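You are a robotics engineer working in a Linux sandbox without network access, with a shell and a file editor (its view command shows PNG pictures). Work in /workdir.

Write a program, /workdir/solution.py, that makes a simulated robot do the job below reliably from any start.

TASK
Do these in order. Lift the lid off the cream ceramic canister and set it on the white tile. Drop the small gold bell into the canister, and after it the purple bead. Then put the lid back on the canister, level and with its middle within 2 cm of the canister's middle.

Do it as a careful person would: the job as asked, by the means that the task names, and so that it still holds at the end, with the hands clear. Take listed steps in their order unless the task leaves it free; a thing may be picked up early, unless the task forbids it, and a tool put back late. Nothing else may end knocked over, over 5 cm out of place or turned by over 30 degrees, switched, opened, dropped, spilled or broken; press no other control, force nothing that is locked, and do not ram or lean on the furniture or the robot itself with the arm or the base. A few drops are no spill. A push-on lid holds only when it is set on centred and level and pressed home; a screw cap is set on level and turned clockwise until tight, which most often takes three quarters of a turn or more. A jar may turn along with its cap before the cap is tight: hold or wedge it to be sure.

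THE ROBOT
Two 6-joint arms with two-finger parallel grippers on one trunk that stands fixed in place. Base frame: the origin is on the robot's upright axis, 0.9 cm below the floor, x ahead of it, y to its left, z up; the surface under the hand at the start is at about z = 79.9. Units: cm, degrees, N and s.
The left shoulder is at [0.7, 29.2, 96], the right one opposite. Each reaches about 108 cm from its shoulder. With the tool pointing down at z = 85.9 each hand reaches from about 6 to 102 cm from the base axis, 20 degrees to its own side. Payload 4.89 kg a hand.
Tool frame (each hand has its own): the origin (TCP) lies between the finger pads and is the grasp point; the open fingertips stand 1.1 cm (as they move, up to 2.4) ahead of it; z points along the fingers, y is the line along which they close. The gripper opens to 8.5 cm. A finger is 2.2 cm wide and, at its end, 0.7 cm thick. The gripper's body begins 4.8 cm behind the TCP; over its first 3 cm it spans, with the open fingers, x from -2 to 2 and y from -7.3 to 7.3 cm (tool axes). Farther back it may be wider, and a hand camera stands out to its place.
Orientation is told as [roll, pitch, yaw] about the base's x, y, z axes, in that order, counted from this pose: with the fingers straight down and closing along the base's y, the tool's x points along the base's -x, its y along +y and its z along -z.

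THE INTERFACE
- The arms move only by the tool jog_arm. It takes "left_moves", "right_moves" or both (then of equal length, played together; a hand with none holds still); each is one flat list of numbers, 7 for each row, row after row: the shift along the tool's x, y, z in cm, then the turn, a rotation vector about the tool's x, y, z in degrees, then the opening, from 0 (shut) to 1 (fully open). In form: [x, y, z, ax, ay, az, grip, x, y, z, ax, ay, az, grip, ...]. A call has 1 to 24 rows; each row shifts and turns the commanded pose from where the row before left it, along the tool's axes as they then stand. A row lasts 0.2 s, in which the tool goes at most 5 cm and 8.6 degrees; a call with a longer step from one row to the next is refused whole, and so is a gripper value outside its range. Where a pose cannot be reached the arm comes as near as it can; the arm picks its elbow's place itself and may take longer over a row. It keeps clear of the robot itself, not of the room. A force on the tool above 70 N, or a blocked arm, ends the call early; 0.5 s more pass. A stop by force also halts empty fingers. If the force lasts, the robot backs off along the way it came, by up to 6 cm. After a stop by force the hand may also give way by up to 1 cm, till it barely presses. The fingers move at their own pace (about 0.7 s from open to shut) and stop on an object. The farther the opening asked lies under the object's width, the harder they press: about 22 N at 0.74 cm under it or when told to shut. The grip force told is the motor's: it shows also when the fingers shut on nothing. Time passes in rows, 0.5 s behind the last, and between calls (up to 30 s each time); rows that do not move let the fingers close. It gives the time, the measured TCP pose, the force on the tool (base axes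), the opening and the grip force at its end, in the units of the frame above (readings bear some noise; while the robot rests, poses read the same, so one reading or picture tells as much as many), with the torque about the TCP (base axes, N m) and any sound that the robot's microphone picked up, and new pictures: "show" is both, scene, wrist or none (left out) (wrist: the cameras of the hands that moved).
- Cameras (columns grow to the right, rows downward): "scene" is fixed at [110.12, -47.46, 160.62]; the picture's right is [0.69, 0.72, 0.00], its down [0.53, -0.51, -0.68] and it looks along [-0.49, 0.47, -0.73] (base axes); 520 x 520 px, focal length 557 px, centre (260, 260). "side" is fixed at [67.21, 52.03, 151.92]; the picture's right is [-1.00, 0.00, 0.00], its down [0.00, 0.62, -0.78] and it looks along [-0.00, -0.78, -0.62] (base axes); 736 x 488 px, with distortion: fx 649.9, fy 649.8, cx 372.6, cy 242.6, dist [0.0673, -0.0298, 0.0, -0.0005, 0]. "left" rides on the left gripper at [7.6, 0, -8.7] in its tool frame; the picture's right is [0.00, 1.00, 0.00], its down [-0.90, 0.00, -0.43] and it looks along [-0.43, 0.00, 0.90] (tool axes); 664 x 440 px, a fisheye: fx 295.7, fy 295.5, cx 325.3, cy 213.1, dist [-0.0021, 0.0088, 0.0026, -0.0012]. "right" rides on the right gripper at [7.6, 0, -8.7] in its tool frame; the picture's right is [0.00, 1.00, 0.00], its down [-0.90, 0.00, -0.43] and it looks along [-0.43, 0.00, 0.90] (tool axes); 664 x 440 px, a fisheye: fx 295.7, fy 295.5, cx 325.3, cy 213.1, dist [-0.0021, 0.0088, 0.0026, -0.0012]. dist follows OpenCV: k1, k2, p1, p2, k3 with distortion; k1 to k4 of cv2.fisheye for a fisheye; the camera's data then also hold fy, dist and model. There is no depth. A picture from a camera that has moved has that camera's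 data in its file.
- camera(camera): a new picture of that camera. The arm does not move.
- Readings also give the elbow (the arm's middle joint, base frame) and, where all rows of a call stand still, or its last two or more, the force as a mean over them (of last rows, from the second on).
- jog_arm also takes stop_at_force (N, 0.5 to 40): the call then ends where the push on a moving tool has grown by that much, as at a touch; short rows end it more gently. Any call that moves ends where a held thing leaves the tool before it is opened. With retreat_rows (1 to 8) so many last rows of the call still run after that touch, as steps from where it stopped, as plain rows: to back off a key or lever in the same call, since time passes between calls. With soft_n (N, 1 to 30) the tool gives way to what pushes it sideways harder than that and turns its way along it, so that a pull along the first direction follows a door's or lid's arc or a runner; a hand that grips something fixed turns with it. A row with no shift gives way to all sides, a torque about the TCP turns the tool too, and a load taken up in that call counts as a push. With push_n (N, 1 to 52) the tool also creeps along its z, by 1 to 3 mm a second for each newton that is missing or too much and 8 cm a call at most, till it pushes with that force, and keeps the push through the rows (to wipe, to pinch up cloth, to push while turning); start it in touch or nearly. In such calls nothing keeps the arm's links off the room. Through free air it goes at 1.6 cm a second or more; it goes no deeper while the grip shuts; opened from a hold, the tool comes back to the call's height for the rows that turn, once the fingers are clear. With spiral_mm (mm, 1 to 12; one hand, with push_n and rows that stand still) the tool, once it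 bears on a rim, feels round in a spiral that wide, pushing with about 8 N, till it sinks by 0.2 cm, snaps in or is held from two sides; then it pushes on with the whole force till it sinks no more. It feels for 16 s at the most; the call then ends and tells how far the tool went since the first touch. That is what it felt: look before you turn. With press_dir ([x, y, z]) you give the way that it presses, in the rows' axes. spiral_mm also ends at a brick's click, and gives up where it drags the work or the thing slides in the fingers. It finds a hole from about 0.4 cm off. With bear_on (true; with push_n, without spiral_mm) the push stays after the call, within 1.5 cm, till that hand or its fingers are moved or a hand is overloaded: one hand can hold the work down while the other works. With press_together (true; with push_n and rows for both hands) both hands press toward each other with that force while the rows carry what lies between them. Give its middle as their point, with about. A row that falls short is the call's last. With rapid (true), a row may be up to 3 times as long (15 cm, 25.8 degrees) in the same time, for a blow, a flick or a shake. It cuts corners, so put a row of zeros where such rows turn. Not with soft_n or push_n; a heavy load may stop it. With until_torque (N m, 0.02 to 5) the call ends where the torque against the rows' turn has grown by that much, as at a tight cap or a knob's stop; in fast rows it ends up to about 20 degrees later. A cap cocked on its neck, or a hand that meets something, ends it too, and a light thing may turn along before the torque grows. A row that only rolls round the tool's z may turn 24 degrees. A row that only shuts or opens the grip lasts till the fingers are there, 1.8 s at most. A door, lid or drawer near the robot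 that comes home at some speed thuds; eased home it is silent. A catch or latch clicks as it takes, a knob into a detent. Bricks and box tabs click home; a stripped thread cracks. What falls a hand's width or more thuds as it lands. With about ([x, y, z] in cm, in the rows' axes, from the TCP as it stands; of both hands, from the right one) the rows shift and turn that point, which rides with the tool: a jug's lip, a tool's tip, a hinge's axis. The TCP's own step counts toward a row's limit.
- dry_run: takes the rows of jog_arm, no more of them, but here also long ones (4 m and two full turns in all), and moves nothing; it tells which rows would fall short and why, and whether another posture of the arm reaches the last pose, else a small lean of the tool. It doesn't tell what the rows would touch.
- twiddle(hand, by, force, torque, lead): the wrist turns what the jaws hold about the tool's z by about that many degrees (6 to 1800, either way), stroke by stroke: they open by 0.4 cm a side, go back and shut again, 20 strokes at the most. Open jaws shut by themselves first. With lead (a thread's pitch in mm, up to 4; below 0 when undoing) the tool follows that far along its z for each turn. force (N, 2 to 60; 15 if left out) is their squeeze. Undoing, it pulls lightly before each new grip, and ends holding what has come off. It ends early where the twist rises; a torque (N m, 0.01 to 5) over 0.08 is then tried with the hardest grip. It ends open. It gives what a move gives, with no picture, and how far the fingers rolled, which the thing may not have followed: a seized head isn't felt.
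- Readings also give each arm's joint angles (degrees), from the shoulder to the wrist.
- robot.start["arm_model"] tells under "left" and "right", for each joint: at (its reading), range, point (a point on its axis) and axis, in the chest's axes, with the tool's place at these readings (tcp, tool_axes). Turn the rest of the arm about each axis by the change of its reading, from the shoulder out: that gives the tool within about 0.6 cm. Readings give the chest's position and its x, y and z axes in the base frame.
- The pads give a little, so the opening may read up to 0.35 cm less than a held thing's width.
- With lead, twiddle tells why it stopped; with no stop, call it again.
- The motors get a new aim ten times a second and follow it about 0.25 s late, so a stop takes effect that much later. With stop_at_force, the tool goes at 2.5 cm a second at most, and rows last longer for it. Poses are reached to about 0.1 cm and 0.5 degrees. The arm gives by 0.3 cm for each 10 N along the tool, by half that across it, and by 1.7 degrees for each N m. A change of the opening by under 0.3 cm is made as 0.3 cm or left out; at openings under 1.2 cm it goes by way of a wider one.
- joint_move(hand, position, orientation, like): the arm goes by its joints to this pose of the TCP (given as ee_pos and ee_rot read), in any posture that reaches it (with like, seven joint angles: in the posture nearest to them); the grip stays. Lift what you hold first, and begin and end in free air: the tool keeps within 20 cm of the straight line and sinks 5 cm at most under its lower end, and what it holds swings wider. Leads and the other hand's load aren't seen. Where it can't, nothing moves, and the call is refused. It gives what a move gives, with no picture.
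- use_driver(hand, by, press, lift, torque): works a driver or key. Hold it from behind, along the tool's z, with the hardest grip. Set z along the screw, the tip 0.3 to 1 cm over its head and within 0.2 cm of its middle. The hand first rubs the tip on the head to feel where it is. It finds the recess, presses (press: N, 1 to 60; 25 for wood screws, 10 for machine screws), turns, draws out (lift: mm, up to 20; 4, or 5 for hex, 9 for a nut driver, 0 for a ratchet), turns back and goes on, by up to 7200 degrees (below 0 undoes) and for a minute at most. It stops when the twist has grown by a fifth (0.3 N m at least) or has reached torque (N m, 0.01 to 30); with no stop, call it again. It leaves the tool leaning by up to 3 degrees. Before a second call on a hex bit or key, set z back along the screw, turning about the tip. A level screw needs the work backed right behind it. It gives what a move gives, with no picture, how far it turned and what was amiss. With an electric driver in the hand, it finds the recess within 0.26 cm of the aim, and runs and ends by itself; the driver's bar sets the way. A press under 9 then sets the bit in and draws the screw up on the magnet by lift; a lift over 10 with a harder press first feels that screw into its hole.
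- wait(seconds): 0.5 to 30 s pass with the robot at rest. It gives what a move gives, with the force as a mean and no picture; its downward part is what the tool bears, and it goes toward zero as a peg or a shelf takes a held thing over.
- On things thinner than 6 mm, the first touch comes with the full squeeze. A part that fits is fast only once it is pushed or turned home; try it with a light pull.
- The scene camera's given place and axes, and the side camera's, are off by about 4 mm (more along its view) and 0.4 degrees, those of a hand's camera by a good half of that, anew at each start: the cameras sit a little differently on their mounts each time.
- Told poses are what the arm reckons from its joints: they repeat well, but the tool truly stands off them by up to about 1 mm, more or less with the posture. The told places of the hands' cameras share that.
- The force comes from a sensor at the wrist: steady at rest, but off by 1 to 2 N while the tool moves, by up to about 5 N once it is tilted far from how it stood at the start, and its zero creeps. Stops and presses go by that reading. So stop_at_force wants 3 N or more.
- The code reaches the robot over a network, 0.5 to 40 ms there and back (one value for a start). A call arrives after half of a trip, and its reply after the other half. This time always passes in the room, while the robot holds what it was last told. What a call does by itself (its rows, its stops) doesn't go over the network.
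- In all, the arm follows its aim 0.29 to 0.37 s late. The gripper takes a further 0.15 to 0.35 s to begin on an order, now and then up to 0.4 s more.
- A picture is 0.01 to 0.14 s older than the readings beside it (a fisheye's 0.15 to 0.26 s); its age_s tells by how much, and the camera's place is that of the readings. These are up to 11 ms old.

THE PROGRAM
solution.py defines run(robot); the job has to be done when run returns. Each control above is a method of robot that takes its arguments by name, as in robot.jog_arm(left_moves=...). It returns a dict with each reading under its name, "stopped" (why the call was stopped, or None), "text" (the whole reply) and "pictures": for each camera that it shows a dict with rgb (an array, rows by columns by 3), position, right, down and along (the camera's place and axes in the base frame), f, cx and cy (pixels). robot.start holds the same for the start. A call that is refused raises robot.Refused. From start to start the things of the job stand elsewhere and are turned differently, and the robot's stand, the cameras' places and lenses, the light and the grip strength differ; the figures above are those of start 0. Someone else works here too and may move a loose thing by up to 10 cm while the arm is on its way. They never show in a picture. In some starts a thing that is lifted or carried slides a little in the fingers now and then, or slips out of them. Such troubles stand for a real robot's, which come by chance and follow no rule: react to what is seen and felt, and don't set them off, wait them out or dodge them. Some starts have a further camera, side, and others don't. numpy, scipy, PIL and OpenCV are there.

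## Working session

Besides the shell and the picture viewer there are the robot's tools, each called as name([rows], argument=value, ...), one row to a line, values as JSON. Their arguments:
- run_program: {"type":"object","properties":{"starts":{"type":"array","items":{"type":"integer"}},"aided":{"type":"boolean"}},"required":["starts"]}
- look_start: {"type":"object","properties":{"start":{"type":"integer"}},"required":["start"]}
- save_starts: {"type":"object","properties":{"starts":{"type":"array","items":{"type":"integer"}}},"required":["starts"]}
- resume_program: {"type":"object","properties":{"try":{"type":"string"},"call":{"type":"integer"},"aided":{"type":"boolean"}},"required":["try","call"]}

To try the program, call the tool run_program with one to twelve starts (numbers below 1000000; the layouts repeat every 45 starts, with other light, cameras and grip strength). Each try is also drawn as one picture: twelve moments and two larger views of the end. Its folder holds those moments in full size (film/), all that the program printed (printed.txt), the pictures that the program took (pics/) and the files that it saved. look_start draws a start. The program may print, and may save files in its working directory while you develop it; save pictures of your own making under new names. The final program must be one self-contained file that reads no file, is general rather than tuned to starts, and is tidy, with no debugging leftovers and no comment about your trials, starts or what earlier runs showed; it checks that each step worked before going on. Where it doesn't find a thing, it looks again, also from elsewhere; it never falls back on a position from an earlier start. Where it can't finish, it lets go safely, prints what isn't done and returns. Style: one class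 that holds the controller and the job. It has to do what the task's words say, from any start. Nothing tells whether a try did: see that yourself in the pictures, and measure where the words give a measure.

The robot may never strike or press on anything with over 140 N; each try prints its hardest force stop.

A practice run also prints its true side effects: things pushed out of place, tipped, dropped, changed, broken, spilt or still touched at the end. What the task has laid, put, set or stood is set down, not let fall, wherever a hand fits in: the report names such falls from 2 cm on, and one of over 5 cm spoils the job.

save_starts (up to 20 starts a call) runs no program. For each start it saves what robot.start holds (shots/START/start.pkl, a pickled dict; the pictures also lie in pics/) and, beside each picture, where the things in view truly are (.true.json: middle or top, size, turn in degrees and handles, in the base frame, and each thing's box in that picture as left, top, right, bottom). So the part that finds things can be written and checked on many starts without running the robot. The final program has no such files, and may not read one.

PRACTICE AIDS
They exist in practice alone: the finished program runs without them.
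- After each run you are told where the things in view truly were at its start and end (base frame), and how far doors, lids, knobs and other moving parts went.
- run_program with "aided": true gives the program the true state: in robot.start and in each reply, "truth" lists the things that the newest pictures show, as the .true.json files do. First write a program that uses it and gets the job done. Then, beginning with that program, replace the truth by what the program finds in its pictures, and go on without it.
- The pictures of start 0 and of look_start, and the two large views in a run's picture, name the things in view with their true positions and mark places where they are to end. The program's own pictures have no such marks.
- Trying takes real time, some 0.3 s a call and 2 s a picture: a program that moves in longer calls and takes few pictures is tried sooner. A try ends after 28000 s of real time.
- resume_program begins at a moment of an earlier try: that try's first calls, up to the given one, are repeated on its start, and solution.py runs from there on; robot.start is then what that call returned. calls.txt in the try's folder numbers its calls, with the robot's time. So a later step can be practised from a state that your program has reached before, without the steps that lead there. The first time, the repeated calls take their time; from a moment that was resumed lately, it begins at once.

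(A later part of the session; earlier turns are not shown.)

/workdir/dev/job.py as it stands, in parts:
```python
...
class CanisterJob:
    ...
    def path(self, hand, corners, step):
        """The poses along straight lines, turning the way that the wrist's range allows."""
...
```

```bash
cd /workdir && sed -n 600,1160p solution.py
```

```text
            return np.inf
        if name == "tile":
            self.tile_yaw = turn
        elif name not in BALL_MIDDLE:
            radius = LID_RADIUS if name == "lid" else RIM_RADIUS
            place = self.fit_circle(picture, place, z, radius)[:2]
        moved = np.linalg.norm(place - self.at[name])
        self.note(name, place)
        return moved

    def confirm(self, name, picture, tolerance):
        """A close picture has to show the thing about where it is thought to be."""
        if self.see(name, picture, within=tolerance + 1.5) > tolerance:
            raise RuntimeError(f"the {name} is not where it should be")

    def roundness(self, view, cell):
        """For each cell: how much of a sharp outline of a ball's size runs around it."""
        down, across = np.gradient(self.logs(view), axis=(1, 2))
        edges = ((down + 1j * across) ** 2).sum(0)
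        edges /= abs(edges) + 0.06 ** 2
        x, y = cell * np.mgrid[-12:13, -12:13]
        ring = abs(np.hypot(x, y) - BALL_RADIUS + 0.08) < 0.125
        kernel = ring * np.exp(-2j * np.arctan2(y, x)) / ring.sum()
        return signal.fftconvolve(edges, kernel, "same").real

    def see_trinkets(self, picture, place):
        """Note the small round things near a place that stand out from the wood around them."""
        cell = 0.1
        grid = self.plane(place, 14.0, self.table + 1.0, cell)
        view, clear = self.top_view(picture, grid)
        around = cv2.medianBlur(view.astype(np.uint8), 35).astype(np.float32)
        view = cv2.GaussianBlur(view, (0, 0), 0.8)
        red, green, blue = self.logs(view) - self.logs(around)
        odd = np.clip(np.hypot(red - blue, green) / 0.16 - 0.5, 0, 1) * clear
        merit = (self.ring_mean(odd, 0, 0.9, cell) - 1.5 * self.ring_mean(odd, 1.3, 1.9, cell)
                 + self.roundness(view, cell))
        self.trinkets = []
        while merit.max() > 0.8:
            found = grid[np.unravel_index(merit.argmax(), merit.shape)][:2]
            self.trinkets.append(found)
            merit[np.linalg.norm(grid[..., :2] - found, axis=-1) < 1.6] = 0
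        self.trinkets = [found for found in self.trinkets
                         if np.linalg.norm(found - self.at["canister"]) > RIM_RADIUS]

    def has_footing(self, picture, place):
        """Whether wood, and no grey floor, shows where the canister is to stand."""
        grid = self.plane(self.at["canister"] - (8.0, 0.0), 20.0, self.table, 0.25)
        view, clear = self.top_view(picture, grid)
        red, _, blue = self.logs(view)
        grey = red - blue < np.percentile((red - blue)[clear > 0], 70) - 0.2
        there, here = (np.linalg.norm(grid[..., :2] - middle, axis=-1)
                       for middle in (place, self.at["canister"]))
        return np.mean((grey * clear)[(there < RIM_RADIUS + 1) & (here > RIM_RADIUS + 2.5)]) < 0.2

    def see_clutter(self, pictures):
        """Map the big things: where most cameras see something dark instead of table or floor."""
        grid = self.plane(AREA_MIDDLE, AREA_HALF, self.table + 2.0, 1.0)
        votes = np.zeros(grid.shape[:2])
        for camera, picture in zip(self.cameras, pictures):
            view, clear = self.top_view(picture, grid)
            if clear.any():
                dark = view[..., 1] < 0.45 * np.percentile(view[..., 1][clear > 0], 75)
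                votes += clear * np.where(dark, 1, -1) * (2.5 if camera in HANDS else 1)
        votes[grid[..., 0] < CLUTTER_FROM] = 0
        patches = ndimage.label(ndimage.binary_opening(votes > 0, np.ones((3, 3))))[0]
        taken = (patches > 0) & (np.bincount(patches.ravel())[patches] > 60)
        outside, inside = map(ndimage.distance_transform_edt, (~taken, taken))
        self.clutter = outside - inside

    def search(self, name, pictures, heights=None):
        """Find a thing anywhere, looking from further places if need be; gives its height."""
        heights = [self.outline_height(name)] if heights is None else heights
        middle = self.at.get("canister", np.array(AREA_MIDDLE))
        viewpoints = [] if self.held else [(0, 13), (0, -13), (5, 0), (-18, 10), (-18, -20)]
        while True:
            found = [self.spot(name, pictures, z) for z in heights]
            best = np.argmax([evidence for _, evidence in found])
            if found[best][1] > (0.25 if name in BALL_MIDDLE else 0.4):
                self.note(name, found[best][0])
                return heights[best]
            if not viewpoints:
                raise RuntimeError(f"the {name} is nowhere to be seen")
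            pictures = [*pictures, self.overlook(middle + viewpoints.pop(0), OVER_ALL)]

    def close_in(self, name, approach):
        """Repeat an approach, which gives a picture, until the thing shows where it was aimed."""
        for _ in range(4):
            picture = approach()
            moved = self.see(name, picture)
            if moved < 1.5:
                return picture
            if moved == np.inf:
                self.not_at.append((name, self.at[name]))
                self.search(name, self.look_around())
        raise RuntimeError(f"the {name} is never where it seemed to be")

    # ------------------------------------------------------------------ planning

    def nearer_hand(self, place):
        return min(HANDS, key=lambda hand: np.linalg.norm(place - self.arms[hand]["base"][:2]))

    def leans(self, hand, place, liked_tilt, any_way=False):
        """Ways (cost, heading, tilt) to hold the hand over a place, the handiest first."""
        arm = self.arms[hand]
        outward = np.degrees(np.arctan2(*(place - arm["base"][:2])[::-1]))
        turns = range(-175, 181, 5) if any_way else range(-60, 46, 5)
        tilts = np.arange(-15 if any_way else 20, 48 if any_way else 56, 2.5)
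        return sorted((abs(tilt - liked_tilt) / 10 + abs(turn - 10) / 60,
                       outward - arm["side"] * turn, tilt) for turn in turns for tilt in tilts)

    def plan_lid(self, place, foot):
        """The (hand, heading, tilt) that takes the lid and sets it down there, or None."""
        ends = ((self.at["lid"], self.lid_foot), (place, foot))
        options = []
        for hand, arm in self.arms.items():
            farther = max(self.at["lid"], place, key=lambda p: np.linalg.norm(p - arm["base"][:2]))
            options += [(*lean, hand) for lean in self.leans(hand, farther, 22.5)]
        best, least = None, np.inf
        for cost, heading, tilt, hand in sorted(options):
            if cost >= least:
                break
            poses = [self.knob_pose(*end, heading, tilt) for end in ends]
            poses = [self.at_height(pose, z) for pose in poses
                     for z in np.linspace(pose[2], self.table + OVER_LID, 6)]
            if self.reaches(hand, poses, 0.6):
                gap = self.clearance(hand, poses, FULL_WIDTH, self.obstacles("lid"))
                cost += (3 * (not self.reaches(hand, poses, 1.3)) + 6 * max(0, 1.3 - gap) ** 2
                         + self.crowding(hand, poses, KNOB_OPENING))
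                if gap > 0.2 and cost < least:
                    best, least = (hand, heading, tilt), cost
        return best

    def plan_drop(self, hand):
        """The pose over the canister that the hand gets to most handily; None if there is none."""
        here, options = self.pose(hand), []
        for cost, heading, tilt in self.leans(hand, self.at["canister"], 22.5):
            pose = self.pinch_pose(self.at["canister"], self.table, BALL_RADIUS, heading, tilt)
            pose = self.at_height(pose, self.table + OVER_RIM)
            if self.reaches(hand, pose, 1.3):
                options.append((cost + len(self.path(hand, [here, pose], np.inf)) / 8, pose))
        return min(options, key=lambda option: option[0], default=(0, None))[1]

    def plan_pick(self, name, limit):
        """The best (hand, opening, pinch pose, pose in free air) for a ball; None if each way
        costs more than the limit."""
        place, tubes = self.at[name], self.obstacles(name)
        ground = self.table + TILE_HEIGHT * (self.off_tile(place) < 0)
        options = sorted((cost + 0.5 * (hand != self.nearer_hand(place)), heading, tilt, hand)
                         for hand in HANDS if self.plan_drop(hand) is not None
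                         for cost, heading, tilt in self.leans(hand, place, 17.5, any_way=True))
        best = None
        for cost, heading, tilt, hand in options:
            if cost >= limit:
                break
            pinch = self.pinch_pose(place, ground, BALL_MIDDLE[name], heading, tilt)
            if not (self.reaches(hand, pinch) and self.in_sight(pinch)
                    and self.crowding(hand, pinch, BALL_OPENINGS[0]) < 3):
                continue
            cost += sum(1.0 for spare in (0.4, 0.8) if not self.reaches(hand, pinch, spare))
            cost += sum(1.5 for tried in self.tried_pinches
                        if np.linalg.norm((tried - pinch)[:2]) < 2 and abs(tried[3] - heading) < 28)
            rise = self.table + OVER_RIM - pinch[2]
            back = -np.tan(np.radians(tilt)) * self.direction(heading)
            for narrow, opening in enumerate(BALL_OPENINGS):
                if self.clearance(hand, pinch, opening, tubes) < 0.1:
                    continue
                for slant in (0.0, 0.5):
                    free = self.shifted(pinch, rise * (UP[:3] + slant * back))
                    poses = np.linspace(pinch, free, 9)
                    if self.reaches(hand, poses):
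                        gap = self.clearance(hand, poses, opening, tubes)
                        total = (cost + 1.5 * narrow + 0.2 * slant + 6 * max(0, 1.3 - gap) ** 2
                                 + 1.5 * self.crowding(hand, poses, opening))
                        if gap > 0.1 and total < limit:
                            best, limit = (hand, opening, pinch, free), total
        return best

    def free_of_trinkets(self, places, radius):
        return all(np.linalg.norm(places - trinket, axis=-1).min() > radius + BALL_RADIUS
                   for trinket in self.trinkets)

    def plan_room(self, name, picture, limit):
        """A free place near the canister where it would be out of the way to a ball, or None."""
        home, room = self.at["canister"], RIM_RADIUS + 0.7
        for distance, heading in product((4, 7, 10, 13), (180, 150, 210, 120, 240, 90, 270)):
            way = home + np.linspace(3, distance, 6)[:, None] * self.direction(heading)[:2]
            if (min(map(self.off_tile, way)) > room and self.free_of_trinkets(way, room)
                    and self.has_footing(picture, way[-1])):
                self.at["canister"] = way[-1]
                roomy = self.plan_pick(name, limit)
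                self.at["canister"] = home
                if roomy:
                    return way[-1]
        return None

    # ------------------------------------------------------------------ the lid

    def find_lid(self):
        """Find the canister and the lid, which is on it or down on the tile or the table."""
        pictures = self.look_around()
        feet = np.array([TILE_HEIGHT / 2, LID_FOOT["canister"]])
        self.lid_foot = 0.0
        if self.search("lid", pictures, self.table + feet + LID_EDGE) > self.table + RIM_HEIGHT:
            self.lid_foot, self.at["canister"] = LID_FOOT["canister"], self.at["lid"]
        else:
            self.search("canister", pictures)

    def take_lid(self, place, foot):
        """Lift the lid by its knob, with a hand that can also set it down at the place; gives
        that hand. The first touch also tells the table's height."""
        def knob():
            return self.knob_pose(self.at["lid"], self.lid_foot, *lean)

        def approach():
            nonlocal hand, lean
            plan = self.plan_lid(place, foot)
            if plan is None:
                raise RuntimeError("neither arm reaches both the lid and its place")
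            hand, *lean = plan
            self.open_wide(hand)
            self.travel(hand, self.at_height(knob(), self.table + OVER_LID))
            return self.look(hand)

        hand = lean = None
        self.close_in("lid", approach)
        self.way_out[hand] = self.at_height(knob(), self.table + OVER_LID)
        if self.lid_foot != LID_FOOT["canister"]:
            self.go(hand, self.way_out[hand], knob() + 4.0 * UP, stop_at_force=8)
            self.confirm("lid", self.look(hand), 1.5)
        dome = knob() - DOME_SLOPE * UP
        self.opening[hand] = KNOB_OPENING
        self.go(hand, dome + 3.5 * UP)
        early = self.touch_down(hand, dome, 1.0, 1.2)
        if early > 1.5:
            raise RuntimeError("the fingers met something above the lid")
        self.go(hand, dome + (early + DOME_SLOPE) * UP)
        first = "lid" not in self.lifted
        self.take_hold(hand, "lid")
        if first:
            self.table += early
        self.go(hand, self.pose(hand) + 1.5 * UP, step=0.5)
        self.withdraw(hand)
        return hand

    def mask_lid(self, picture, edge):
        """Mark as hidden what a lid covers, given the middle of its edge."""
        outline = edge + (LID_RADIUS + 0.3) * self.direction(np.arange(0, 360, 10))
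        cv2.fillPoly(picture["clear"], [self.project(picture, outline).round().astype(np.int32)], 0)

    def look_with_lid(self, hand):
        """A picture with the held lid masked out, and the middle of its edge from the TCP."""
        picture, pose = self.look(hand), self.pose(hand)
        edge = pose[:3] - self.knob_pose(np.zeros(2), 0, *pose[3:])[:3]
        z = edge[2] + self.table + LID_EDGE
        place = self.spot_near("lid", picture, edge[:2], 1.5, z)[0]
        edge = self.fit_circle(picture, place, z, LID_RADIUS)
        self.mask_lid(picture, edge)
        return picture, edge - pose[:3]

    def check_rim_hidden(self, picture):
        """No open rim may show beside the place where the lid covers the canister."""
        place, evidence, _ = self.spot_near("canister", picture, self.at["canister"], 12.0,
                                            self.outline_height("canister"))
        if evidence > SEEN["canister"] and np.linalg.norm(place - self.at["canister"]) > 1.0:
            raise RuntimeError("the canister is not under the lid")

    def set_lid(self, hand, place, foot):
        """Carry the held lid over a place, set it down there and let go. Gives how much
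        higher than due it touched."""
        knob = self.knob_pose(place, foot, *self.held[hand][2][3:])
        self.go(hand, self.at_height(knob, self.table + OVER_LID), step=2.0)
        self.way_out[hand] = self.at_height(knob, self.table + OVER_LID)
        self.go(hand, knob + 2.5 * UP, stop_at_force=8)
        picture, offset = self.look_with_lid(hand)
        if foot == LID_FOOT["canister"]:
            self.check_rim_hidden(picture)
        seat = np.r_[[*place, self.table + foot + LID_EDGE] - offset, knob[3:]]
        if self.touch_down(hand, seat, 1.2, 1.2) > 1.6:
            raise RuntimeError("the lid met something on its way down")
        self.at["lid"], self.lid_foot, touch = place, foot, self.pose(hand)
        self.let_go(hand)
        self.go(hand, touch + 4.0 * UP, step=1.5)
        self.open_wide(hand)
        self.withdraw(hand)
        return touch[2] - knob[2]

    def bring_lid_nearer(self):
        """Set the lid on a free part of the table, where the other arm can take it over."""
        middle = (self.at["tile"] + self.at["canister"]) / 2 - (15.0, 0.0)
        self.see_trinkets(self.overlook(middle, OVER_ALL), middle)
        for place in middle + np.array(list(product((0, -4, 4), (0, -6, 6)))):
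            if self.free_of_trinkets(place, LID_RADIUS + 1.5) and self.plan_lid(place, 0.0):
                return self.set_lid(self.take_lid(place, 0.0), place, 0.0)
        raise RuntimeError("no hand gets at the lid")

    def fetch_lid(self, goal):
        """Look at the tile or the canister, then lift the lid for it; gives the hand."""
        plan = self.plan_lid(self.at[goal], LID_FOOT[goal])
        self.close_in(goal, lambda: self.overlook(self.at[goal], OVER_LID, plan and plan[0]))
        if self.plan_lid(self.at[goal], LID_FOOT[goal]) is None:
            self.bring_lid_nearer()
        return self.take_lid(self.at[goal], LID_FOOT[goal])

    def open_canister(self, again):
        """Lift the lid off, set it on the tile and see that it stands there."""
        if again:
            self.find_lid()
        hand = self.fetch_lid("tile")
        self.set_lid(hand, self.at["tile"], TILE_HEIGHT)
        picture = self.look(hand)
        self.confirm("lid", picture, 1.2)
        self.confirm("tile", picture, 1.2)

    def close_canister(self, again):
        """Put the lid back and see that it has sunk into the rim, where it lies level."""
        def approach():
            pose = self.knob_pose(self.at["canister"], 0, *lean)
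            pose = self.shifted(pose, -9.5 * self.direction(lean[0]))
            self.go(hand, self.at_height(pose, self.table + OVER_LID), step=2.0)
            return self.look_with_lid(hand)[0]

        if again:
            self.find_lid()
        if self.lid_foot == LID_FOOT["canister"]:
            hand = self.take_lid(self.at["canister"], self.lid_foot)
        else:
            hand = self.fetch_lid("canister")
        lean = self.held[hand][2][3:]
        self.close_in("canister", approach)
        if self.set_lid(hand, self.at["canister"], LID_FOOT["canister"]) > LID_PLUG / 2:
            raise RuntimeError("the lid has not sunk into the rim")
        picture = self.look(hand)
        self.confirm("lid", picture, 0.7)
        self.mask_lid(picture, np.array([*self.at["lid"], self.outline_height("lid")]))
        self.check_rim_hidden(picture)

    # ------------------------------------------------------------------ the open canister

    def look_inside(self, hand=None):
        """A picture from right over the canister's mouth."""
        return self.close_in("canister", lambda: self.overlook(self.at["canister"], OVER_RIM, hand))

    def contents(self, picture):
        """The balls that a picture from over the open canister shows on its pale floor."""
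        cell = 0.1
        grid = self.plane(self.at["canister"], RIM_RADIUS, self.table + 1.2, cell)
        view, clear = self.top_view(picture, grid)
        floor = clear * (np.linalg.norm(grid[..., :2] - self.at["canister"], axis=-1) < 4.0) > 0
        red, green, blue = self.logs(cv2.GaussianBlur(view, (0, 0), 1)[floor])
        redder, bluer = (tint - np.median(tint) for tint in (red - green, blue - green))
        patches = {"bell": bluer < -0.3, "bead": bluer > 0.25}
        return [name for name, patch in patches.items()
                if np.sum(patch & (redder > 0.07)) * cell ** 2 > 0.6]

    def move_canister(self, place):
        """Take the open canister by its wall and carry it just over the table to a place."""
        hand = self.nearer_hand(max(place, self.at["canister"], key=np.linalg.norm))
        self.look_inside(hand)
        for _, heading, tilt in self.leans(hand, self.at["canister"], 20):
            wall = ((RIM_RADIUS - WALL / 2) * self.direction(heading + 90 * self.arms[hand]["side"])
                    - 1.5 * np.sin(np.radians(tilt)) * self.direction(heading))[:2]
            start, end = (np.array([*(middle + wall), self.table + RIM_HEIGHT + 0.2, heading, tilt])
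                          for middle in (self.at["canister"], place))
            above = [self.at_height(pose, self.table + OVER_RIM) for pose in (start, end)]
            if self.reaches(hand, [start, end, *above], 0.6):
                break
        else:
            raise RuntimeError(f"the canister is out of the {hand} arm's reach")
        self.opening[hand] = WALL_OPENING
        self.travel(hand, above[0])
        self.way_out[hand] = above[0]
        self.go(hand, start, stop_at_force=6)
        self.take_hold(hand, "canister")
        self.go(hand, start + UP, end + UP, step=0.5, stop_at_force=15)
        self.at["canister"], self.way_out[hand] = place, above[1]
        self.touch_down(hand, end, 0.9, 0.8, force=8)
        self.let_go(hand)
        self.withdraw(hand)

    def make_room(self, name):
        """Set the canister a little aside if that opens a better way to the ball."""
        home, behind = self.at["canister"], [self.at[name], *self.trinkets]
        front = home - (9.0, 0.0)
        picture = self.overlook(front, OVER_ALL)
        self.see_trinkets(picture, front)
        self.trinkets += behind
        place = self.plan_room(name, picture, EASY_PICK - 1)
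        if place is None and self.plan_pick(name, HARD_PICK - 4) is None:
            place = self.plan_room(name, picture, HARD_PICK - 5)
        if place is not None:
            self.canister_moves.append((home, place))
            self.move_canister(place)

    def return_canister(self, _again):
        """Bring the canister back the way it came, unless someone has moved it since."""
        while self.canister_moves:
            home, aside = self.canister_moves[-1]
            self.look_inside()
            legs = np.linalg.norm(self.at["canister"] - [home, aside], axis=1)
            if legs[0] > 1.0 and legs.sum() < np.linalg.norm(home - aside) + 3.0:
                self.move_canister(home)
            else:
                self.canister_moves.pop()

    # ------------------------------------------------------------------ bell and bead

    def size_up(self, name):
        """Look closely at a ball and at what stands around it."""
        picture = self.close_in(name, lambda: self.overlook(self.at[name], OVER_RIM))
        self.see("canister", picture)
        self.see_trinkets(picture, self.at[name])

    def take_ball(self, name, hand, opening, pinch, free):
        """Pinch the bell or the bead off the table and lift it."""
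        near = pinch + (free - pinch) * LAST_LOOK / (free - pinch)[2]
        planned = self.at[name]
        self.tried_pinches.append(pinch)
        self.opening[hand] = opening
        self.travel(hand, free)
        self.way_out[hand] = free
        self.go(hand, near, stop_at_force=8)
        self.confirm(name, self.look(hand), 0.9)
        pinch = self.shifted(pinch, self.at[name] - planned)
        lift = (PAD_GAP + self.lowest_point(pinch[4], 2 * BALL_RADIUS)
                - self.lowest_point(pinch[4], opening))
        self.go(hand, self.shifted(near, self.at[name] - planned))
        if self.touch_down(hand, pinch - lift * UP, 0.6, 0.9) > 0.5:
            raise RuntimeError(f"the fingers met something beside the {name}")
        self.go(hand, self.at_height(pinch, self.pose(hand)[2] + lift))
        self.take_hold(hand, name)
        self.go(hand, near, step=1.0)
        self.withdraw(hand)

    def release_inside(self, hand):
        """Bring the held ball into the canister's mouth and let it go there."""
        def approach():
            pose = self.plan_drop(hand)
            if pose is None:
                raise RuntimeError(f"the canister is out of the {hand} arm's reach")
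            self.travel(hand, pose)
            return self.look(hand)

        self.close_in("canister", approach)
        level = self.pinch_pose(self.at["canister"], self.table + RIM_HEIGHT, BALL_RADIUS,
                                *self.pose(hand)[3:])
        depth = max((depth for depth in np.arange(-1.0, 2.6, 0.5)
                     if self.clearance(hand, level - depth * UP, 3.3, self.obstacles()) > 0.8),
                    default=-1.0)
        self.way_out[hand] = self.at_height(level, self.table + OVER_RIM)
        self.go(hand, level + 1.5 * UP, level - depth * UP, stop_at_force=6)
        self.confirm("canister", self.look(hand), 1.5)
        self.let_go(hand)
        self.withdraw(hand)

    def drop_ball(self, name):
        """Drop the bell or the bead into the canister and see that it lies there."""
        if name in self.lifted and name in self.contents(self.look_inside()):
            return
        pictures = self.look_around()
        self.search("canister", pictures)
        self.search(name, pictures)
        self.size_up(name)
        plan = self.plan_pick(name, EASY_PICK)
        if plan is None:
            self.make_room(name)
            self.size_up(name)
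            plan = self.plan_pick(name, HARD_PICK)
        if plan is None:
            raise RuntimeError(f"no hand gets at the {name}")
        self.take_ball(name, *plan)
        self.release_inside(plan[0])
        if name not in self.contents(self.look_inside(plan[0])):
            raise RuntimeError(f"the {name} is not to be seen in the canister")

    # ------------------------------------------------------------------ the job

    def survey(self, again):
        """Find the closed canister, the tile, the table's height and what else stands about."""
        if again:
            pictures = self.look_around()
        else:
            for hand in HANDS:
                self.calibrate(hand, self.robot.start["pictures"][hand])
            pictures = [self.prepare(*item) for item in self.robot.start["pictures"].items()]
        edge = self.lid_foot + LID_EDGE
        self.note("lid", np.array(AREA_MIDDLE))
        close, aim = [], np.full(2, np.inf)
        for _ in range(4):
            self.table = self.search("lid", pictures + close, TABLE_HEIGHTS + edge) - edge
            if np.linalg.norm(self.at["lid"] - aim) < 3.0:
                break
            aim = self.at["lid"]
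            close.append(self.overlook(aim, TABLE_HEIGHTS.max() - self.table + OVER_LID))
        if self.see("lid", close[-1]) > 3.0:
            self.not_at.append(("lid", aim))
            raise RuntimeError("the canister is not where it seemed to be")
        fitted = self.fit_circle(close[-1], self.at["lid"], self.table + edge, LID_RADIUS)
        self.table = fitted[2] - edge
        self.search("tile", pictures + close)
        self.see_clutter(pictures)

    def set_back(self, hand):
        """Set what the hand holds down where it came from; the canister, where it is."""
        name, pinch, free = self.held[hand]
        if name != "canister":
            self.withdraw(hand)
            self.way_out[hand] = free
            self.go(hand, free, step=2.0)
            self.move(hand, pinch + UP, stop_at_force=6)
        self.move(hand, self.at_height(self.pose(hand), self.table), step=0.2, stop_at_force=7)

    def recover(self):
        """After a mishap: let go safely and take the hands away, so that the cameras see all."""
        self.reading = self.robot.wait(seconds=0.5)
        for hand, (name, _, free) in list(self.held.items()):
            if name == "canister":
                self.way_out[hand] = self.at_height(self.pose(hand), free[2])
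            if self.holds(hand):
                with suppress(RuntimeError, self.robot.Refused):
                    self.set_back(hand)
            self.let_go(hand)
        self.clear_away()

    def clear_away(self):
        for hand in HANDS:
            with suppress(RuntimeError, self.robot.Refused):
                self.withdraw(hand)
                self.park(hand)

    def attempt(self, what, step):
        """Run a step until it works, telling it whether this is a new try after a mishap."""
        for count in range(ATTEMPTS):
            try:
                step(count > 0)
                return True
            except (RuntimeError, self.robot.Refused) as trouble:
                print(f"Trying to {what}: {trouble}.")
                self.recover()
        return False

    def run(self):
        """Take the steps in order; after one that fails, only the tidying is still done."""
        tidying = "put the canister back in its place"
        steps = {"find the canister and the tile": self.survey,
                 "set the lid on the tile": self.open_canister,
                 "drop the bell in": lambda _again: self.drop_ball("bell"),
                 "drop the bead in": lambda _again: self.drop_ball("bead"),
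                 tidying: self.return_canister,
                 "put the lid back on": self.close_canister}
        undone = []
        for what, step in steps.items():
            due = what == tidying or undone in ([], [tidying])
            if not (due and self.attempt(what, step)):
                undone.append(what)
        self.clear_away()
        print("Not done: " + "; ".join(undone) + "." if undone else "The job is done.")


def run(robot):
    CanisterJob(robot).run()
```

```bash
cd /workdir && python3 - <<'E'
import cv2,numpy as np,glob,os
def m(files,cols,out,size=(531,352)):
    ims=[]
    for f in files:
        im=cv2.resize(cv2.imread(f),size); cv2.putText(im,f.split('/')[1][4:]+' '+os.path.basename(f),(5,18),0,0.55,(0,255,255),2); ims.append(im)
    while len(ims)%cols: ims.append(0*ims[0])
    cv2.imwrite(out,np.vstack([np.hstack(ims[i:i+cols]) for i in range(0,len(ims),cols)]))
m(['runs/012_start21/pics/151_left.png','runs/012_start22/pics/115_left.png','runs/012_start24/pics/115_left.png',
   'runs/012_start21/pics/187_left.png','runs/012_start22/pics/152_left.png','runs/012_start24/pics/152_left.png'],3,'dev/m1.png')
fs=sorted(glob.glob('runs/012_start25/pics/*right.png'));print(fs)
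m(fs[1:10],3,'dev/m2.png')
E
```

```text
['runs/012_start25/pics/000_right.png', 'runs/012_start25/pics/005_right.png', 'runs/012_start25/pics/009_right.png', 'runs/012_start25/pics/012_right.png', 'runs/012_start25/pics/031_right.png', 'runs/012_start25/pics/039_right.png', 'runs/012_start25/pics/043_right.png', 'runs/012_start25/pics/046_right.png', 'runs/012_start25/pics/056_right.png', 'runs/012_start25/pics/060_right.png', 'runs/012_start25/pics/067_right.png', 'runs/012_start25/pics/070_right.png', 'runs/012_start25/pics/079_right.png', 'runs/012_start25/pics/086_right.png', 'runs/012_start25/pics/089_right.png', 'runs/012_start25/pics/093_right.png', 'runs/012_start25/pics/096_right.png', 'runs/012_start25/pics/102_right.png', 'runs/012_start25/pics/105_right.png', 'runs/012_start25/pics/111_right.png', 'runs/012_start25/pics/117_right.png', 'runs/012_start25/pics/124_right.png', 'runs/012_start25/pics/127_right.png', 'runs/012_start25/pics/130_right.png', 'runs/012_start25/pics/136_right.png', 'runs/012_start25/pics/139_right.png', 'runs/012_start25/pics/149_right.png', 'runs/012_start25/pics/155_right.png', 'runs/012_start25/pics/160_right.png', 'runs/012_start25/pics/166_right.png', 'runs/012_start25/pics/170_right.png', 'runs/012_start25/pics/173_right.png', 'runs/012_start25/pics/185_right.png', 'runs/012_start25/pics/188_right.png', 'runs/012_start25/pics/191_right.png', 'runs/012_start25/pics/197_right.png', 'runs/012_start25/pics/200_right.png', 'runs/012_start25/pics/213_right.png', 'runs/012_start25/pics/224_right.png', 'runs/012_start25/pics/227_right.png', 'runs/012_start25/pics/232_right.png', 'runs/012_start25/pics/235_right.png', 'runs/012_start25/pics/244_right.png', 'runs/012_start25/pics/247_right.png', 'runs/012_start25/pics/259_right.png']
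```

View /workdir/dev/m1.png

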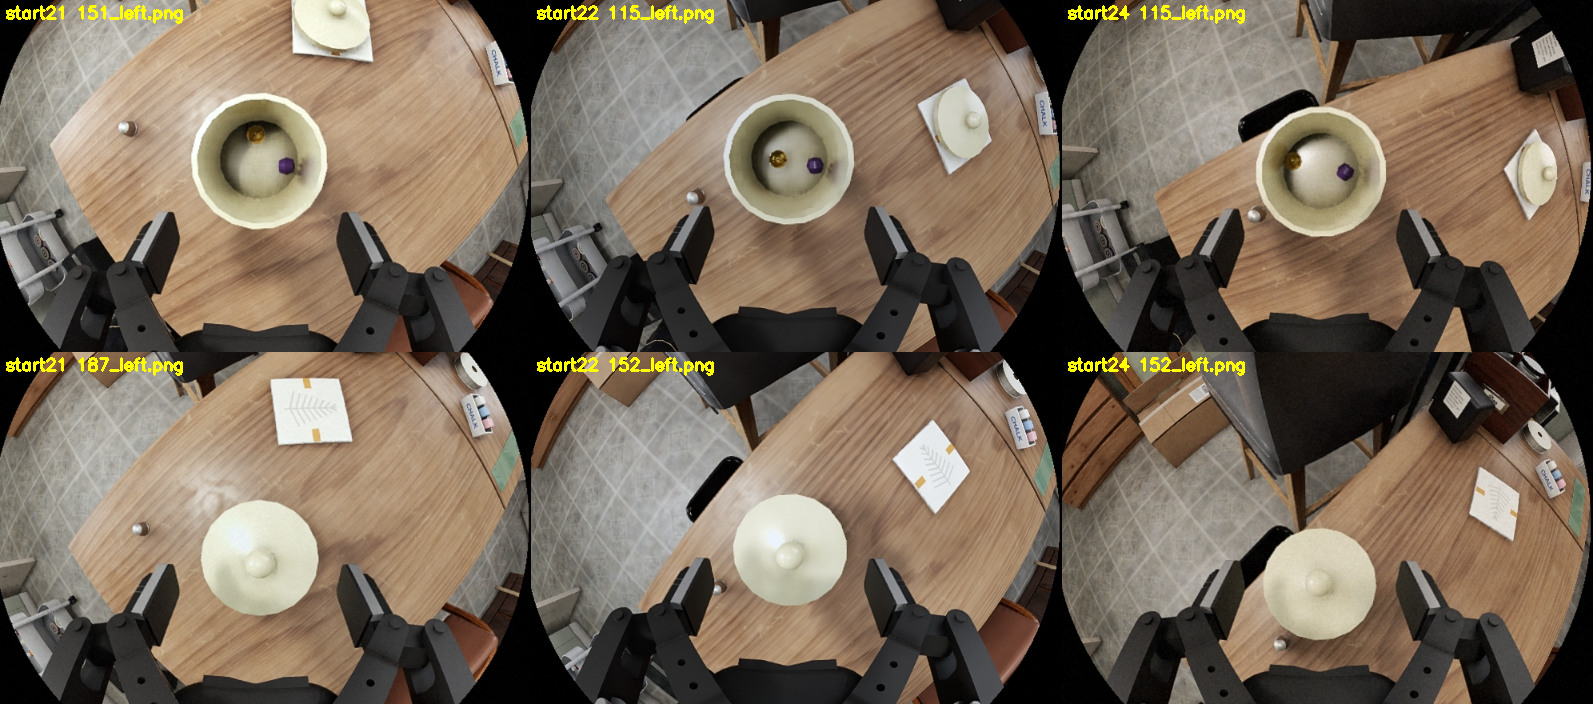

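View /workdir/dev/m2.png

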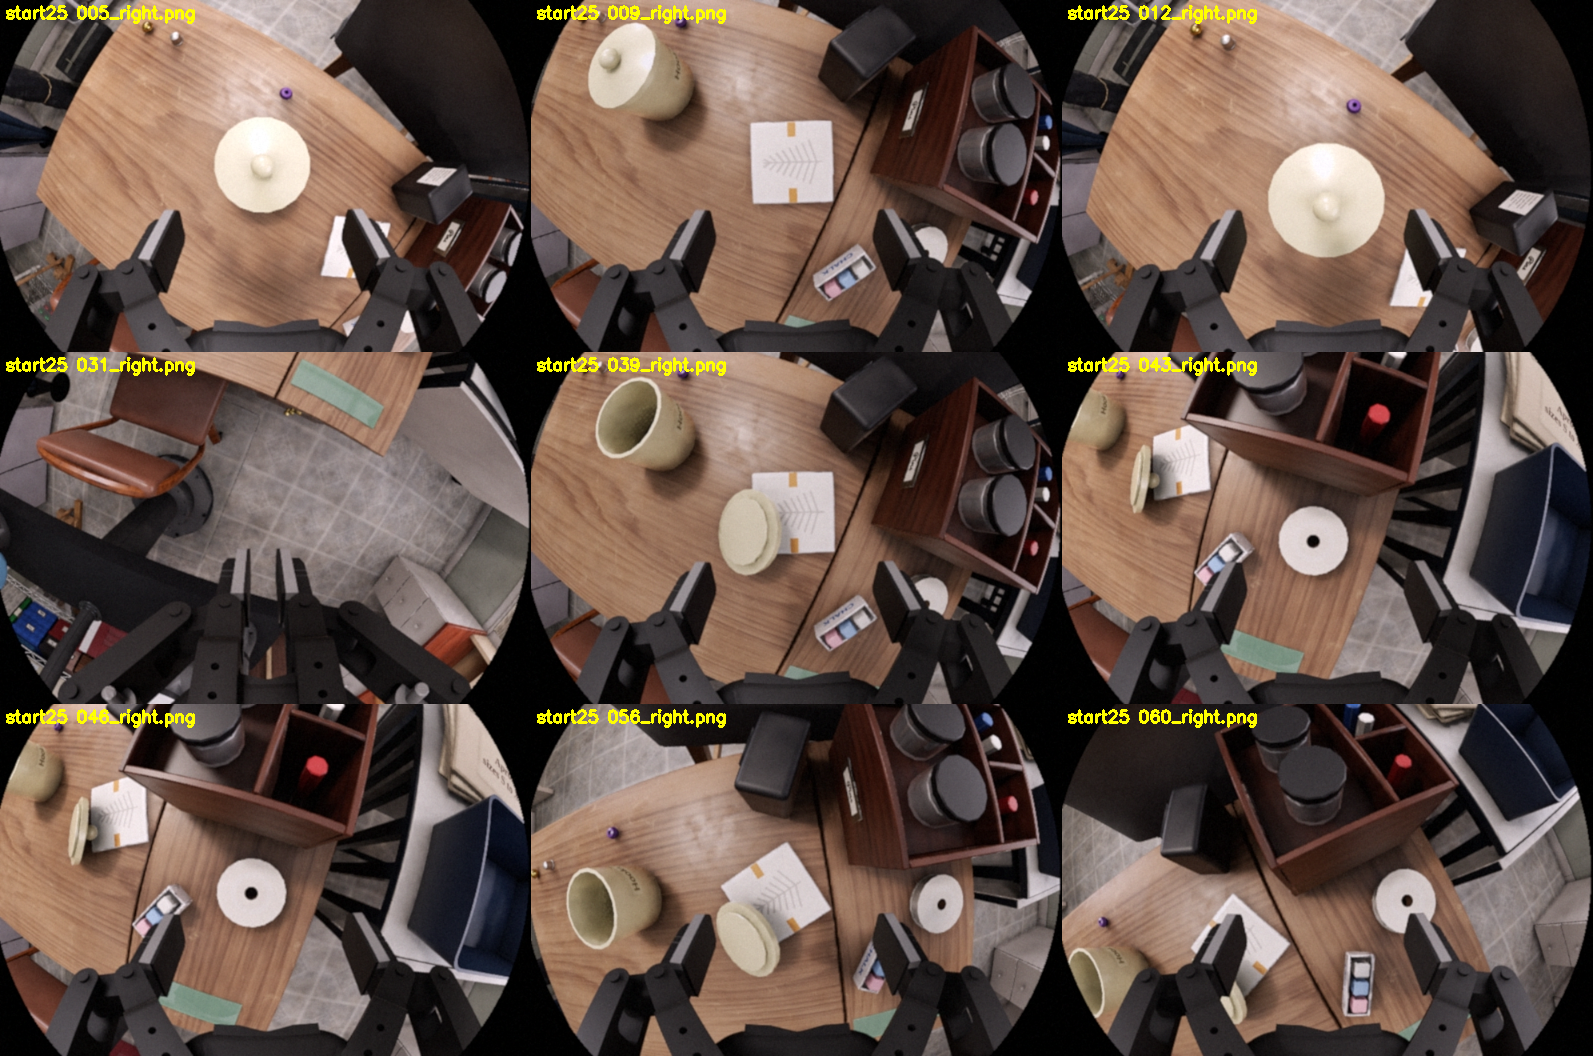

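View /workdir/runs/012_start24/film.png

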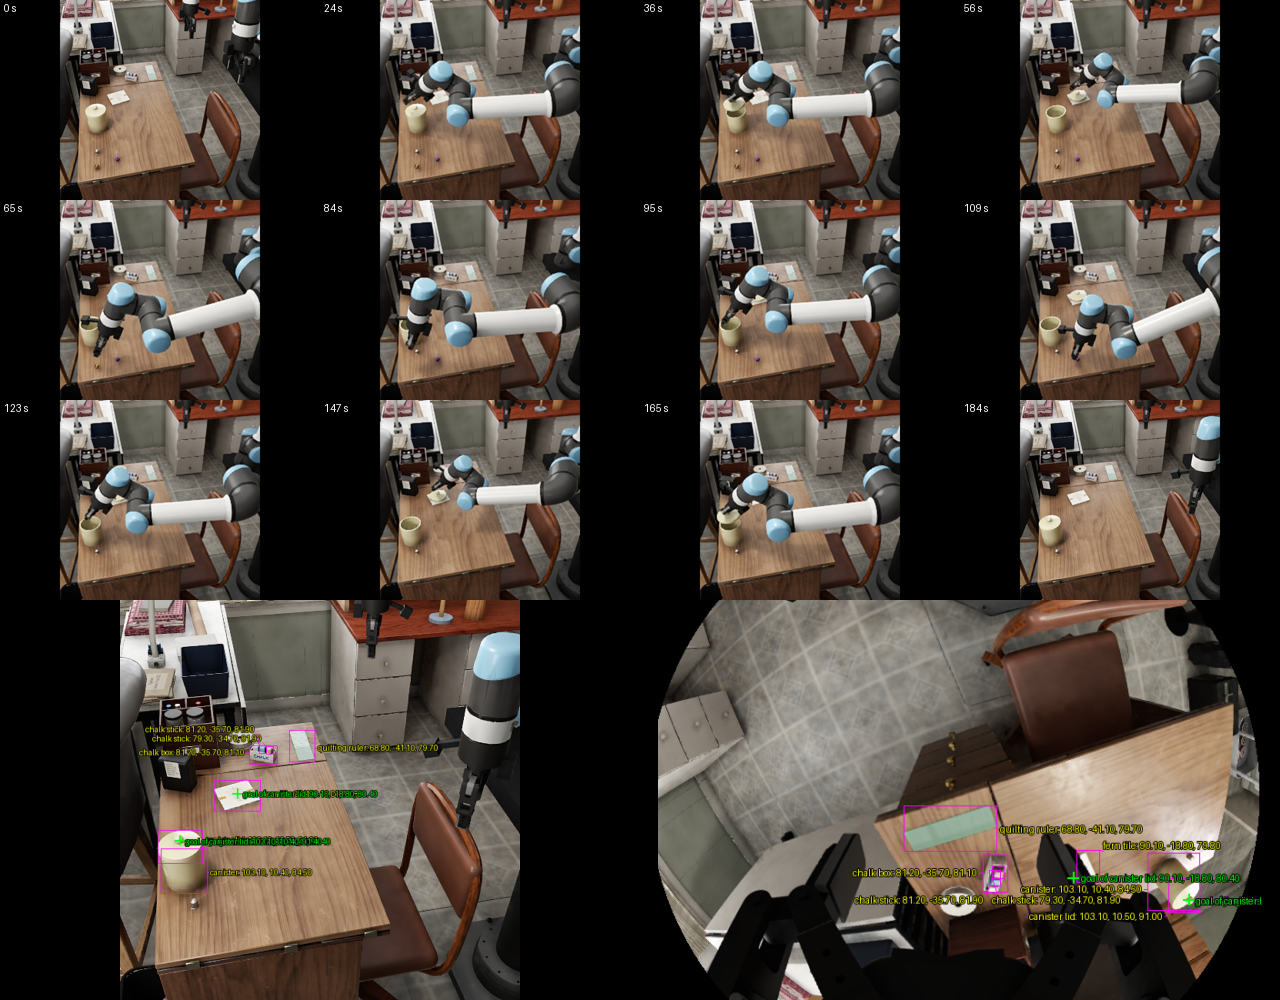

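```bash
cd /workdir && sed -n 280,328p solution.py; echo ------; cat dev/wrap.py; echo ------; cat dev/fault.py; echo ------; cat dev/ds.py; echo -----; sed -n 1,40p dev/t7.py; sed -n 20,40p runs/012_start25/calls.txt | cut -c1-200; ls runs | tr '\n' ' '; nproc
```

```text
    def go(self, hand, *corners, **options):
        """A move that has to arrive, with whatever the hand holds."""
        if not self.reaches(hand, corners):
            raise RuntimeError(f"the place is out of the {hand} arm's reach")
        arrived = self.move(hand, *corners, **options)
        self.check_hold(hand)
        if not arrived or np.linalg.norm((self.pose(hand) - corners[-1])[:3]) > 1.0:
            raise RuntimeError(f"the {hand} arm fell short: {self.reading['stopped']}")

    def grip(self, hand, opening):
        self.opening[hand] = min(opening, FULL_WIDTH)
        row = [0] * 6 + [self.opening[hand] / FULL_WIDTH]
        self.reading = self.robot.jog_arm(**{hand + "_moves": row})

    def open_wide(self, hand):
        if self.opening[hand] < FULL_WIDTH:
            self.grip(hand, FULL_WIDTH)

    def holds(self, hand):
        """Whether the fingers stand as wide as what they took hold of."""
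        least, most = HELD_WIDTH[self.held[hand][0]]
        return least < self.width(hand) < most

    def check_hold(self, hand):
        if hand in self.held and not self.holds(hand):
            raise RuntimeError(f"the {self.held[hand][0]} is not in the fingers")

    def take_hold(self, hand, name):
        self.held[hand] = name, self.pose(hand), self.way_out[hand]
        self.grip(hand, 0.0)
        self.check_hold(hand)
        self.lifted.add(name)

    def let_go(self, hand):
        """Ease the grip first, so that the thing settles between the fingers."""
        del self.held[hand]
        self.grip(hand, self.width(hand) + 0.6)
        self.grip(hand, self.width(hand) + 0.8)

    def touch_down(self, hand, pose, above, below, force=4):
        """Feel downward for a touch that is due at the pose; how far over it the touch came."""
        if self.move(hand, pose + above * UP, step=0.5, stop_at_force=force + 2):
            self.move(hand, pose - below * UP, step=0.1, stop_at_force=force)
        self.check_hold(hand)
        if "force" not in (self.reading["stopped"] or ""):
            raise RuntimeError("nothing was felt where a touch was due")
        return self.pose(hand)[2] - pose[2]

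------


# ---------------------------------------------------------------- development wrapper
np.set_printoptions(precision=2, suppress=True, linewidth=200)
_N = {"lid": "canister lid", "canister": "canister", "tile": "fern tile", "bell": "jingle bell", "bead": "wooden bead", "thimble": "thimble"}


def _p(*a):
    with open("log.txt", "a") as f:
        print(*a, file=f)


class _Spy:
    def __init__(s, r):
        s.r, s.start, s.Refused, s.T, s.n = r, r.start, r.Refused, {}, 0
        s.note(r.start)

    def note(s, x):
        for t in x.get("truth") or []:
            if t["name"] in _N.values():
                o = s.T.get(t["name"])
                if o is None or np.linalg.norm(np.subtract(o["centre"], t["centre"])) > 0.15 or abs(o["tilt"] - t["tilt"]) > 1:
                    _p("        true", t["name"], t["centre"], "yaw", t["yaw"], "tilt", t["tilt"])
                s.T[t["name"]] = t

    def camera(s, **k):
        x = s.r.camera(**k)
        s.n += 1
        _p("    %d cam" % s.n, k["camera"])
        s.note(x)
        return x

    def wait(s, **k):
        s.n += 1
        return s.r.wait(**k)

    def jog_arm(s, **k):
        x = s.r.jog_arm(**k)
        s.n += 1
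        h = "left" if "left_moves" in k else "right"
        heard = [l for l in x["text"].split("\n") if l.startswith("heard")]
        _p("    %d ." % s.n, x["clock"], h[0], x[h + "_ee_pos"], x[h + "_ee_rot"], "F", x[h + "_contact_force"], "w", x[h + "_width"], (x["stopped"] or "").replace("the force on the tool changed by as much as was asked", "TOUCH")[:130], *heard)
        return x


def _log(name):
    f = getattr(CanisterJob, name)

    def g(self, *a, **k):
        args = [x for x in a if isinstance(x, str)]
        try:
            r = f(self, *a, **k)
        except RuntimeError as e:
            _p("!!", name, args, e)
            raise
        t = self.robot.T.get(_N.get(args[0])) if args else None
        extra = ""
        if name in ("see", "search"):
            extra = "at %s" % self.at[args[0]]
        if t and name in ("see", "search"):
            extra += " ERR %s" % (self.at[args[0]] - t["centre"][:2])
        if name in ("touch_down", "survey") and "canister" in self.robot.T:
            extra = "tableERR %.2f" % (self.table - self.robot.T["canister"]["foot_top_z"][0])
        if name == "see_trinkets":
            extra = str(np.array(self.trinkets).tolist() and np.array(self.trinkets).round(1).tolist())
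        o = r[1] if name == "look_with_lid" else r
        _p("*", name, args, str(o).replace("np.float64", "").replace("np.float32", "").replace("array", "")[:150], extra)
        return r
    setattr(CanisterJob, name, g)


for _n in "survey search spot see spot_near fit_circle set_lid plan_lid plan_pick plan_room touch_down look_with_lid contents check_rim_hidden see_trinkets open_canister close_canister drop_ball move_canister recover".split():
    if hasattr(CanisterJob, _n):
        _log(_n)


def run(robot):
    j = CanisterJob(_Spy(robot))
    j.run()
    _p("mount", j.mount_error)
------


_run1 = run
_FAULTS = {(91.5, -6.0): ("bias", 0.5, 0), (94.0, -4.4): ("bias", 0.0, 1.0), (86.8, 17.4): ("drop", 0, 2.5), (86.8, 12.4): ("drop", 0, 5.5),
           (91.6, 4.1): ("drop", 0, 8.0), (94.7, -1.3): ("drop", 1, 10.0), (86.2, 9.3): ("relay", 0, 0), (95.0, -1.4): ("drop", 1, 3.7)}


def run(robot):
    c = [t["centre"] for t in robot.start["truth"] if t["name"] == "canister"][0]
    kind, a, b = next((v for k, v in _FAULTS.items() if np.linalg.norm(np.subtract(k, c[:2])) < 0.3), (0, 0, 0))
    calls, real, plan = [], CanisterJob.set_lid, CanisterJob.plan_lid

    def set_lid(self, hand, place, foot):
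        calls.append(1)
        if kind == "bias" and len(calls) == 2:
            place = place + (a, b)
        if kind == "drop" and len(calls) == a + 1:
            way = self.at["tile"] - self.at["canister"]
            knob = self.knob_pose(self.at["canister"] + b * way / np.linalg.norm(way), foot, *self.held[hand][2][3:])
            self.go(hand, self.at_height(knob, self.table + OVER_LID), step=2.0)
            self.grip(hand, 3.0)
            self.grip(hand, 0.0)
        return real(self, hand, place, foot)

    def plan_lid(self, place, foot):
        return None if kind == "relay" and np.linalg.norm(place - self.at["lid"]) > 38 else plan(self, place, foot)
    CanisterJob.set_lid, CanisterJob.plan_lid = set_lid, plan_lid
    print("injected:", kind, a, b)
    _run1(robot)
------
from common import *
import re,types,job,ast
from numpy import array
NM={"canister lid":"lid","canister":"canister","fern tile":"tile","jingle bell":"bell","wooden bead":"bead","thimble":"thimble"}
def frames(run):
    """yields (J, n, cam, picture, truth)"""
    s=int(run.split('start')[1]);d,T0=load(0)
    J=job.CanisterJob(types.SimpleNamespace(start=d));L=open(run+'/log.txt').read().split('\n')
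    m=[l for l in L if l.startswith('mount')]
    if m: J.mount_error=eval(m[0][6:])
    R={};T={};pend=None;F=sorted((f for f in glob.glob(run+'/pics/*.png') if '/000_' not in f),key=lambda f:int(os.path.basename(f).split('_')[0]))
    for h in job.HANDS:
        c=pic(f'{run}/pics/000_{h}.png');A=np.diag([-1,1,-1.]);R[h+'_ee_pos']=c['position']-A@job.CAMERA_PLACE;R[h+'_ee_rot']=[0,0,0];R[h+'_width']=8.5
    for l in L+['']:
        m=re.match(r'\s+true (.*) (\[.*\]) yaw (\S+) tilt (\S+)',l)
        if m: T[NM[m[1]]]=np.array(eval(m[2])+[float(m[3]),float(m[4])]);continue
        if pend:
            n,cam=pend;pend=None;f=F.pop(0) if F else '';assert not f or cam in f[-10:]
            if os.path.exists(f):
                J.reading=dict(R)
                if 'canister' in T: J.table=T['tile'][2]-.3
                yield J,n,cam,J.prepare(cam,pic(f)),dict(T)
        m=re.match(r'\s+(\d+) cam (\w+)',l)
        if m: pend=int(m[1]),m[2];continue
        m=re.match(r'\s+\d+ \. \S+ (\w) (\[.*?\]) (\[.*?\]) F \[.*?\] w (\S+)',l)
        if m: h={'l':'left','r':'right'}[m[1]];R[h+'_ee_pos']=eval(m[2]);R[h+'_ee_rot']=eval(m[3]);R[h+'_width']=float(m[4])
def bgr(v): return np.ascontiguousarray(np.clip(v,0,255).astype(np.uint8)[...,::-1])
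-----
import os;os.environ['OMP_NUM_THREADS']='1';os.environ['OPENBLAS_NUM_THREADS']='1'
from t2 import *
from multiprocessing import Pool
def f(k):
    rng=np.random.default_rng(k);s=k%20;J=mk(s);J.at['lid']=J.at['tile'];J.lid_foot=.6;n=('bead','bell')[k//20%2];c=J.at['canister'];J.has_footing=lambda *a:True
    T=load(s)[1];th=np.array(T['thimble']['centre'][:2]) if 'thimble' in T else np.zeros(2);p0=J.at[n]
    while True:
        p=p0+rng.uniform(4,10)*J.direction(rng.uniform(0,360))[:2]
        J.trinkets=[th]+([J.at['bead']] if n=='bell' else [])
        if J.off_tile(p)>1.2 and np.linalg.norm(p-c)>5.8 and J.free_of_trinkets(p,1.5) and p[0]<106 and p[1]<35: break
    J.at[n]=p;o='';t=time.time();q=J.plan_pick(n,job.EASY_PICK)
    if q is None:
        r=J.plan_room(n,None,job.EASY_PICK-1)
        if r is None and J.plan_pick(n,job.HARD_PICK-4) is None: r=J.plan_room(n,None,job.HARD_PICK-5)
        o='R%s'%('X' if r is None else '%.0f'%np.linalg.norm(r-c))
        if r is not None: J.at['canister']=r
        q=J.plan_pick(n,job.HARD_PICK)
    return s,n,p,p-c,min(np.linalg.norm(p-x) for x in J.trinkets).round(1),o,'NONE' if q is None else '%s%d/%d gap %.1f'%(q[0][0],q[2][3],q[2][4],J.clearance(q[0],np.linspace(q[2],q[3],9),q[1],J.obstacles(n))),round(time.time()-t)
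if __name__=='__main__':
  with Pool(os.cpu_count()) as P: R=P.map(f,range(160),1)
  for r in R:
    if r[5] not in('','R4','R7'): print(*r)
  import collections;print(collections.Counter((r[5],r[6]=='NONE') for r in R))
20 37.3 s jog_arm
21 38.6 s jog_arm
22 41.5 s jog_arm
23 41.5 s camera
24 42.5 s wait
25 42.5 s camera
26 43.5 s wait
27 43.5 s camera
28 43.5 s camera
29 46.5 s jog_arm
30 49.4 s jog_arm
31 50.4 s wait
32 50.4 s camera
33 53.4 s jog_arm
34 54.4 s wait
35 54.4 s camera
36 54.4 s camera
37 55.4 s wait
38 55.4 s camera
39 56.5 s wait
40 56.5 s camera
002_start0 003_start1 003_start11 003_start16 003_start2 003_start3 003_start6 004_start11 004_start16 004_start2 004_start9 005_start0 005_start10 005_start12 005_start13 005_start14 005_start2 005_start4 005_start5 005_start7 005_start8 006_start15 006_start17 006_start18 006_start19 006_start46 006_start47 006_start48 006_start51 006_start56 006_start58 006_start59 006_start61 007_start13 007_start51 007_start56 007_start9 008_start100 008_start101 008_start90 008_start91 008_start92 008_start93 008_start94 008_start95 008_start96 008_start97 008_start98 008_start99 009_start102 009_start103 009_start104 009_start105 009_start106 009_start107 009_start108 009_start109 009_start17 009_start52 009_start53 009_start62 010_start135 010_start136 010_start137 010_start138 010_start139 010_start143 010_start144 010_start145 011_start102 011_start144 011_start146 011_start147 011_start148 011_start149 011_start150 011_start151 011_start152 011_start153 011_start154 011_start52 012_start20 012_start21 012_start22 012_start23 012_start24 012_start25 012_start26 012_start27 012_start28 012_start29 012_start30 012_start31 2
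```

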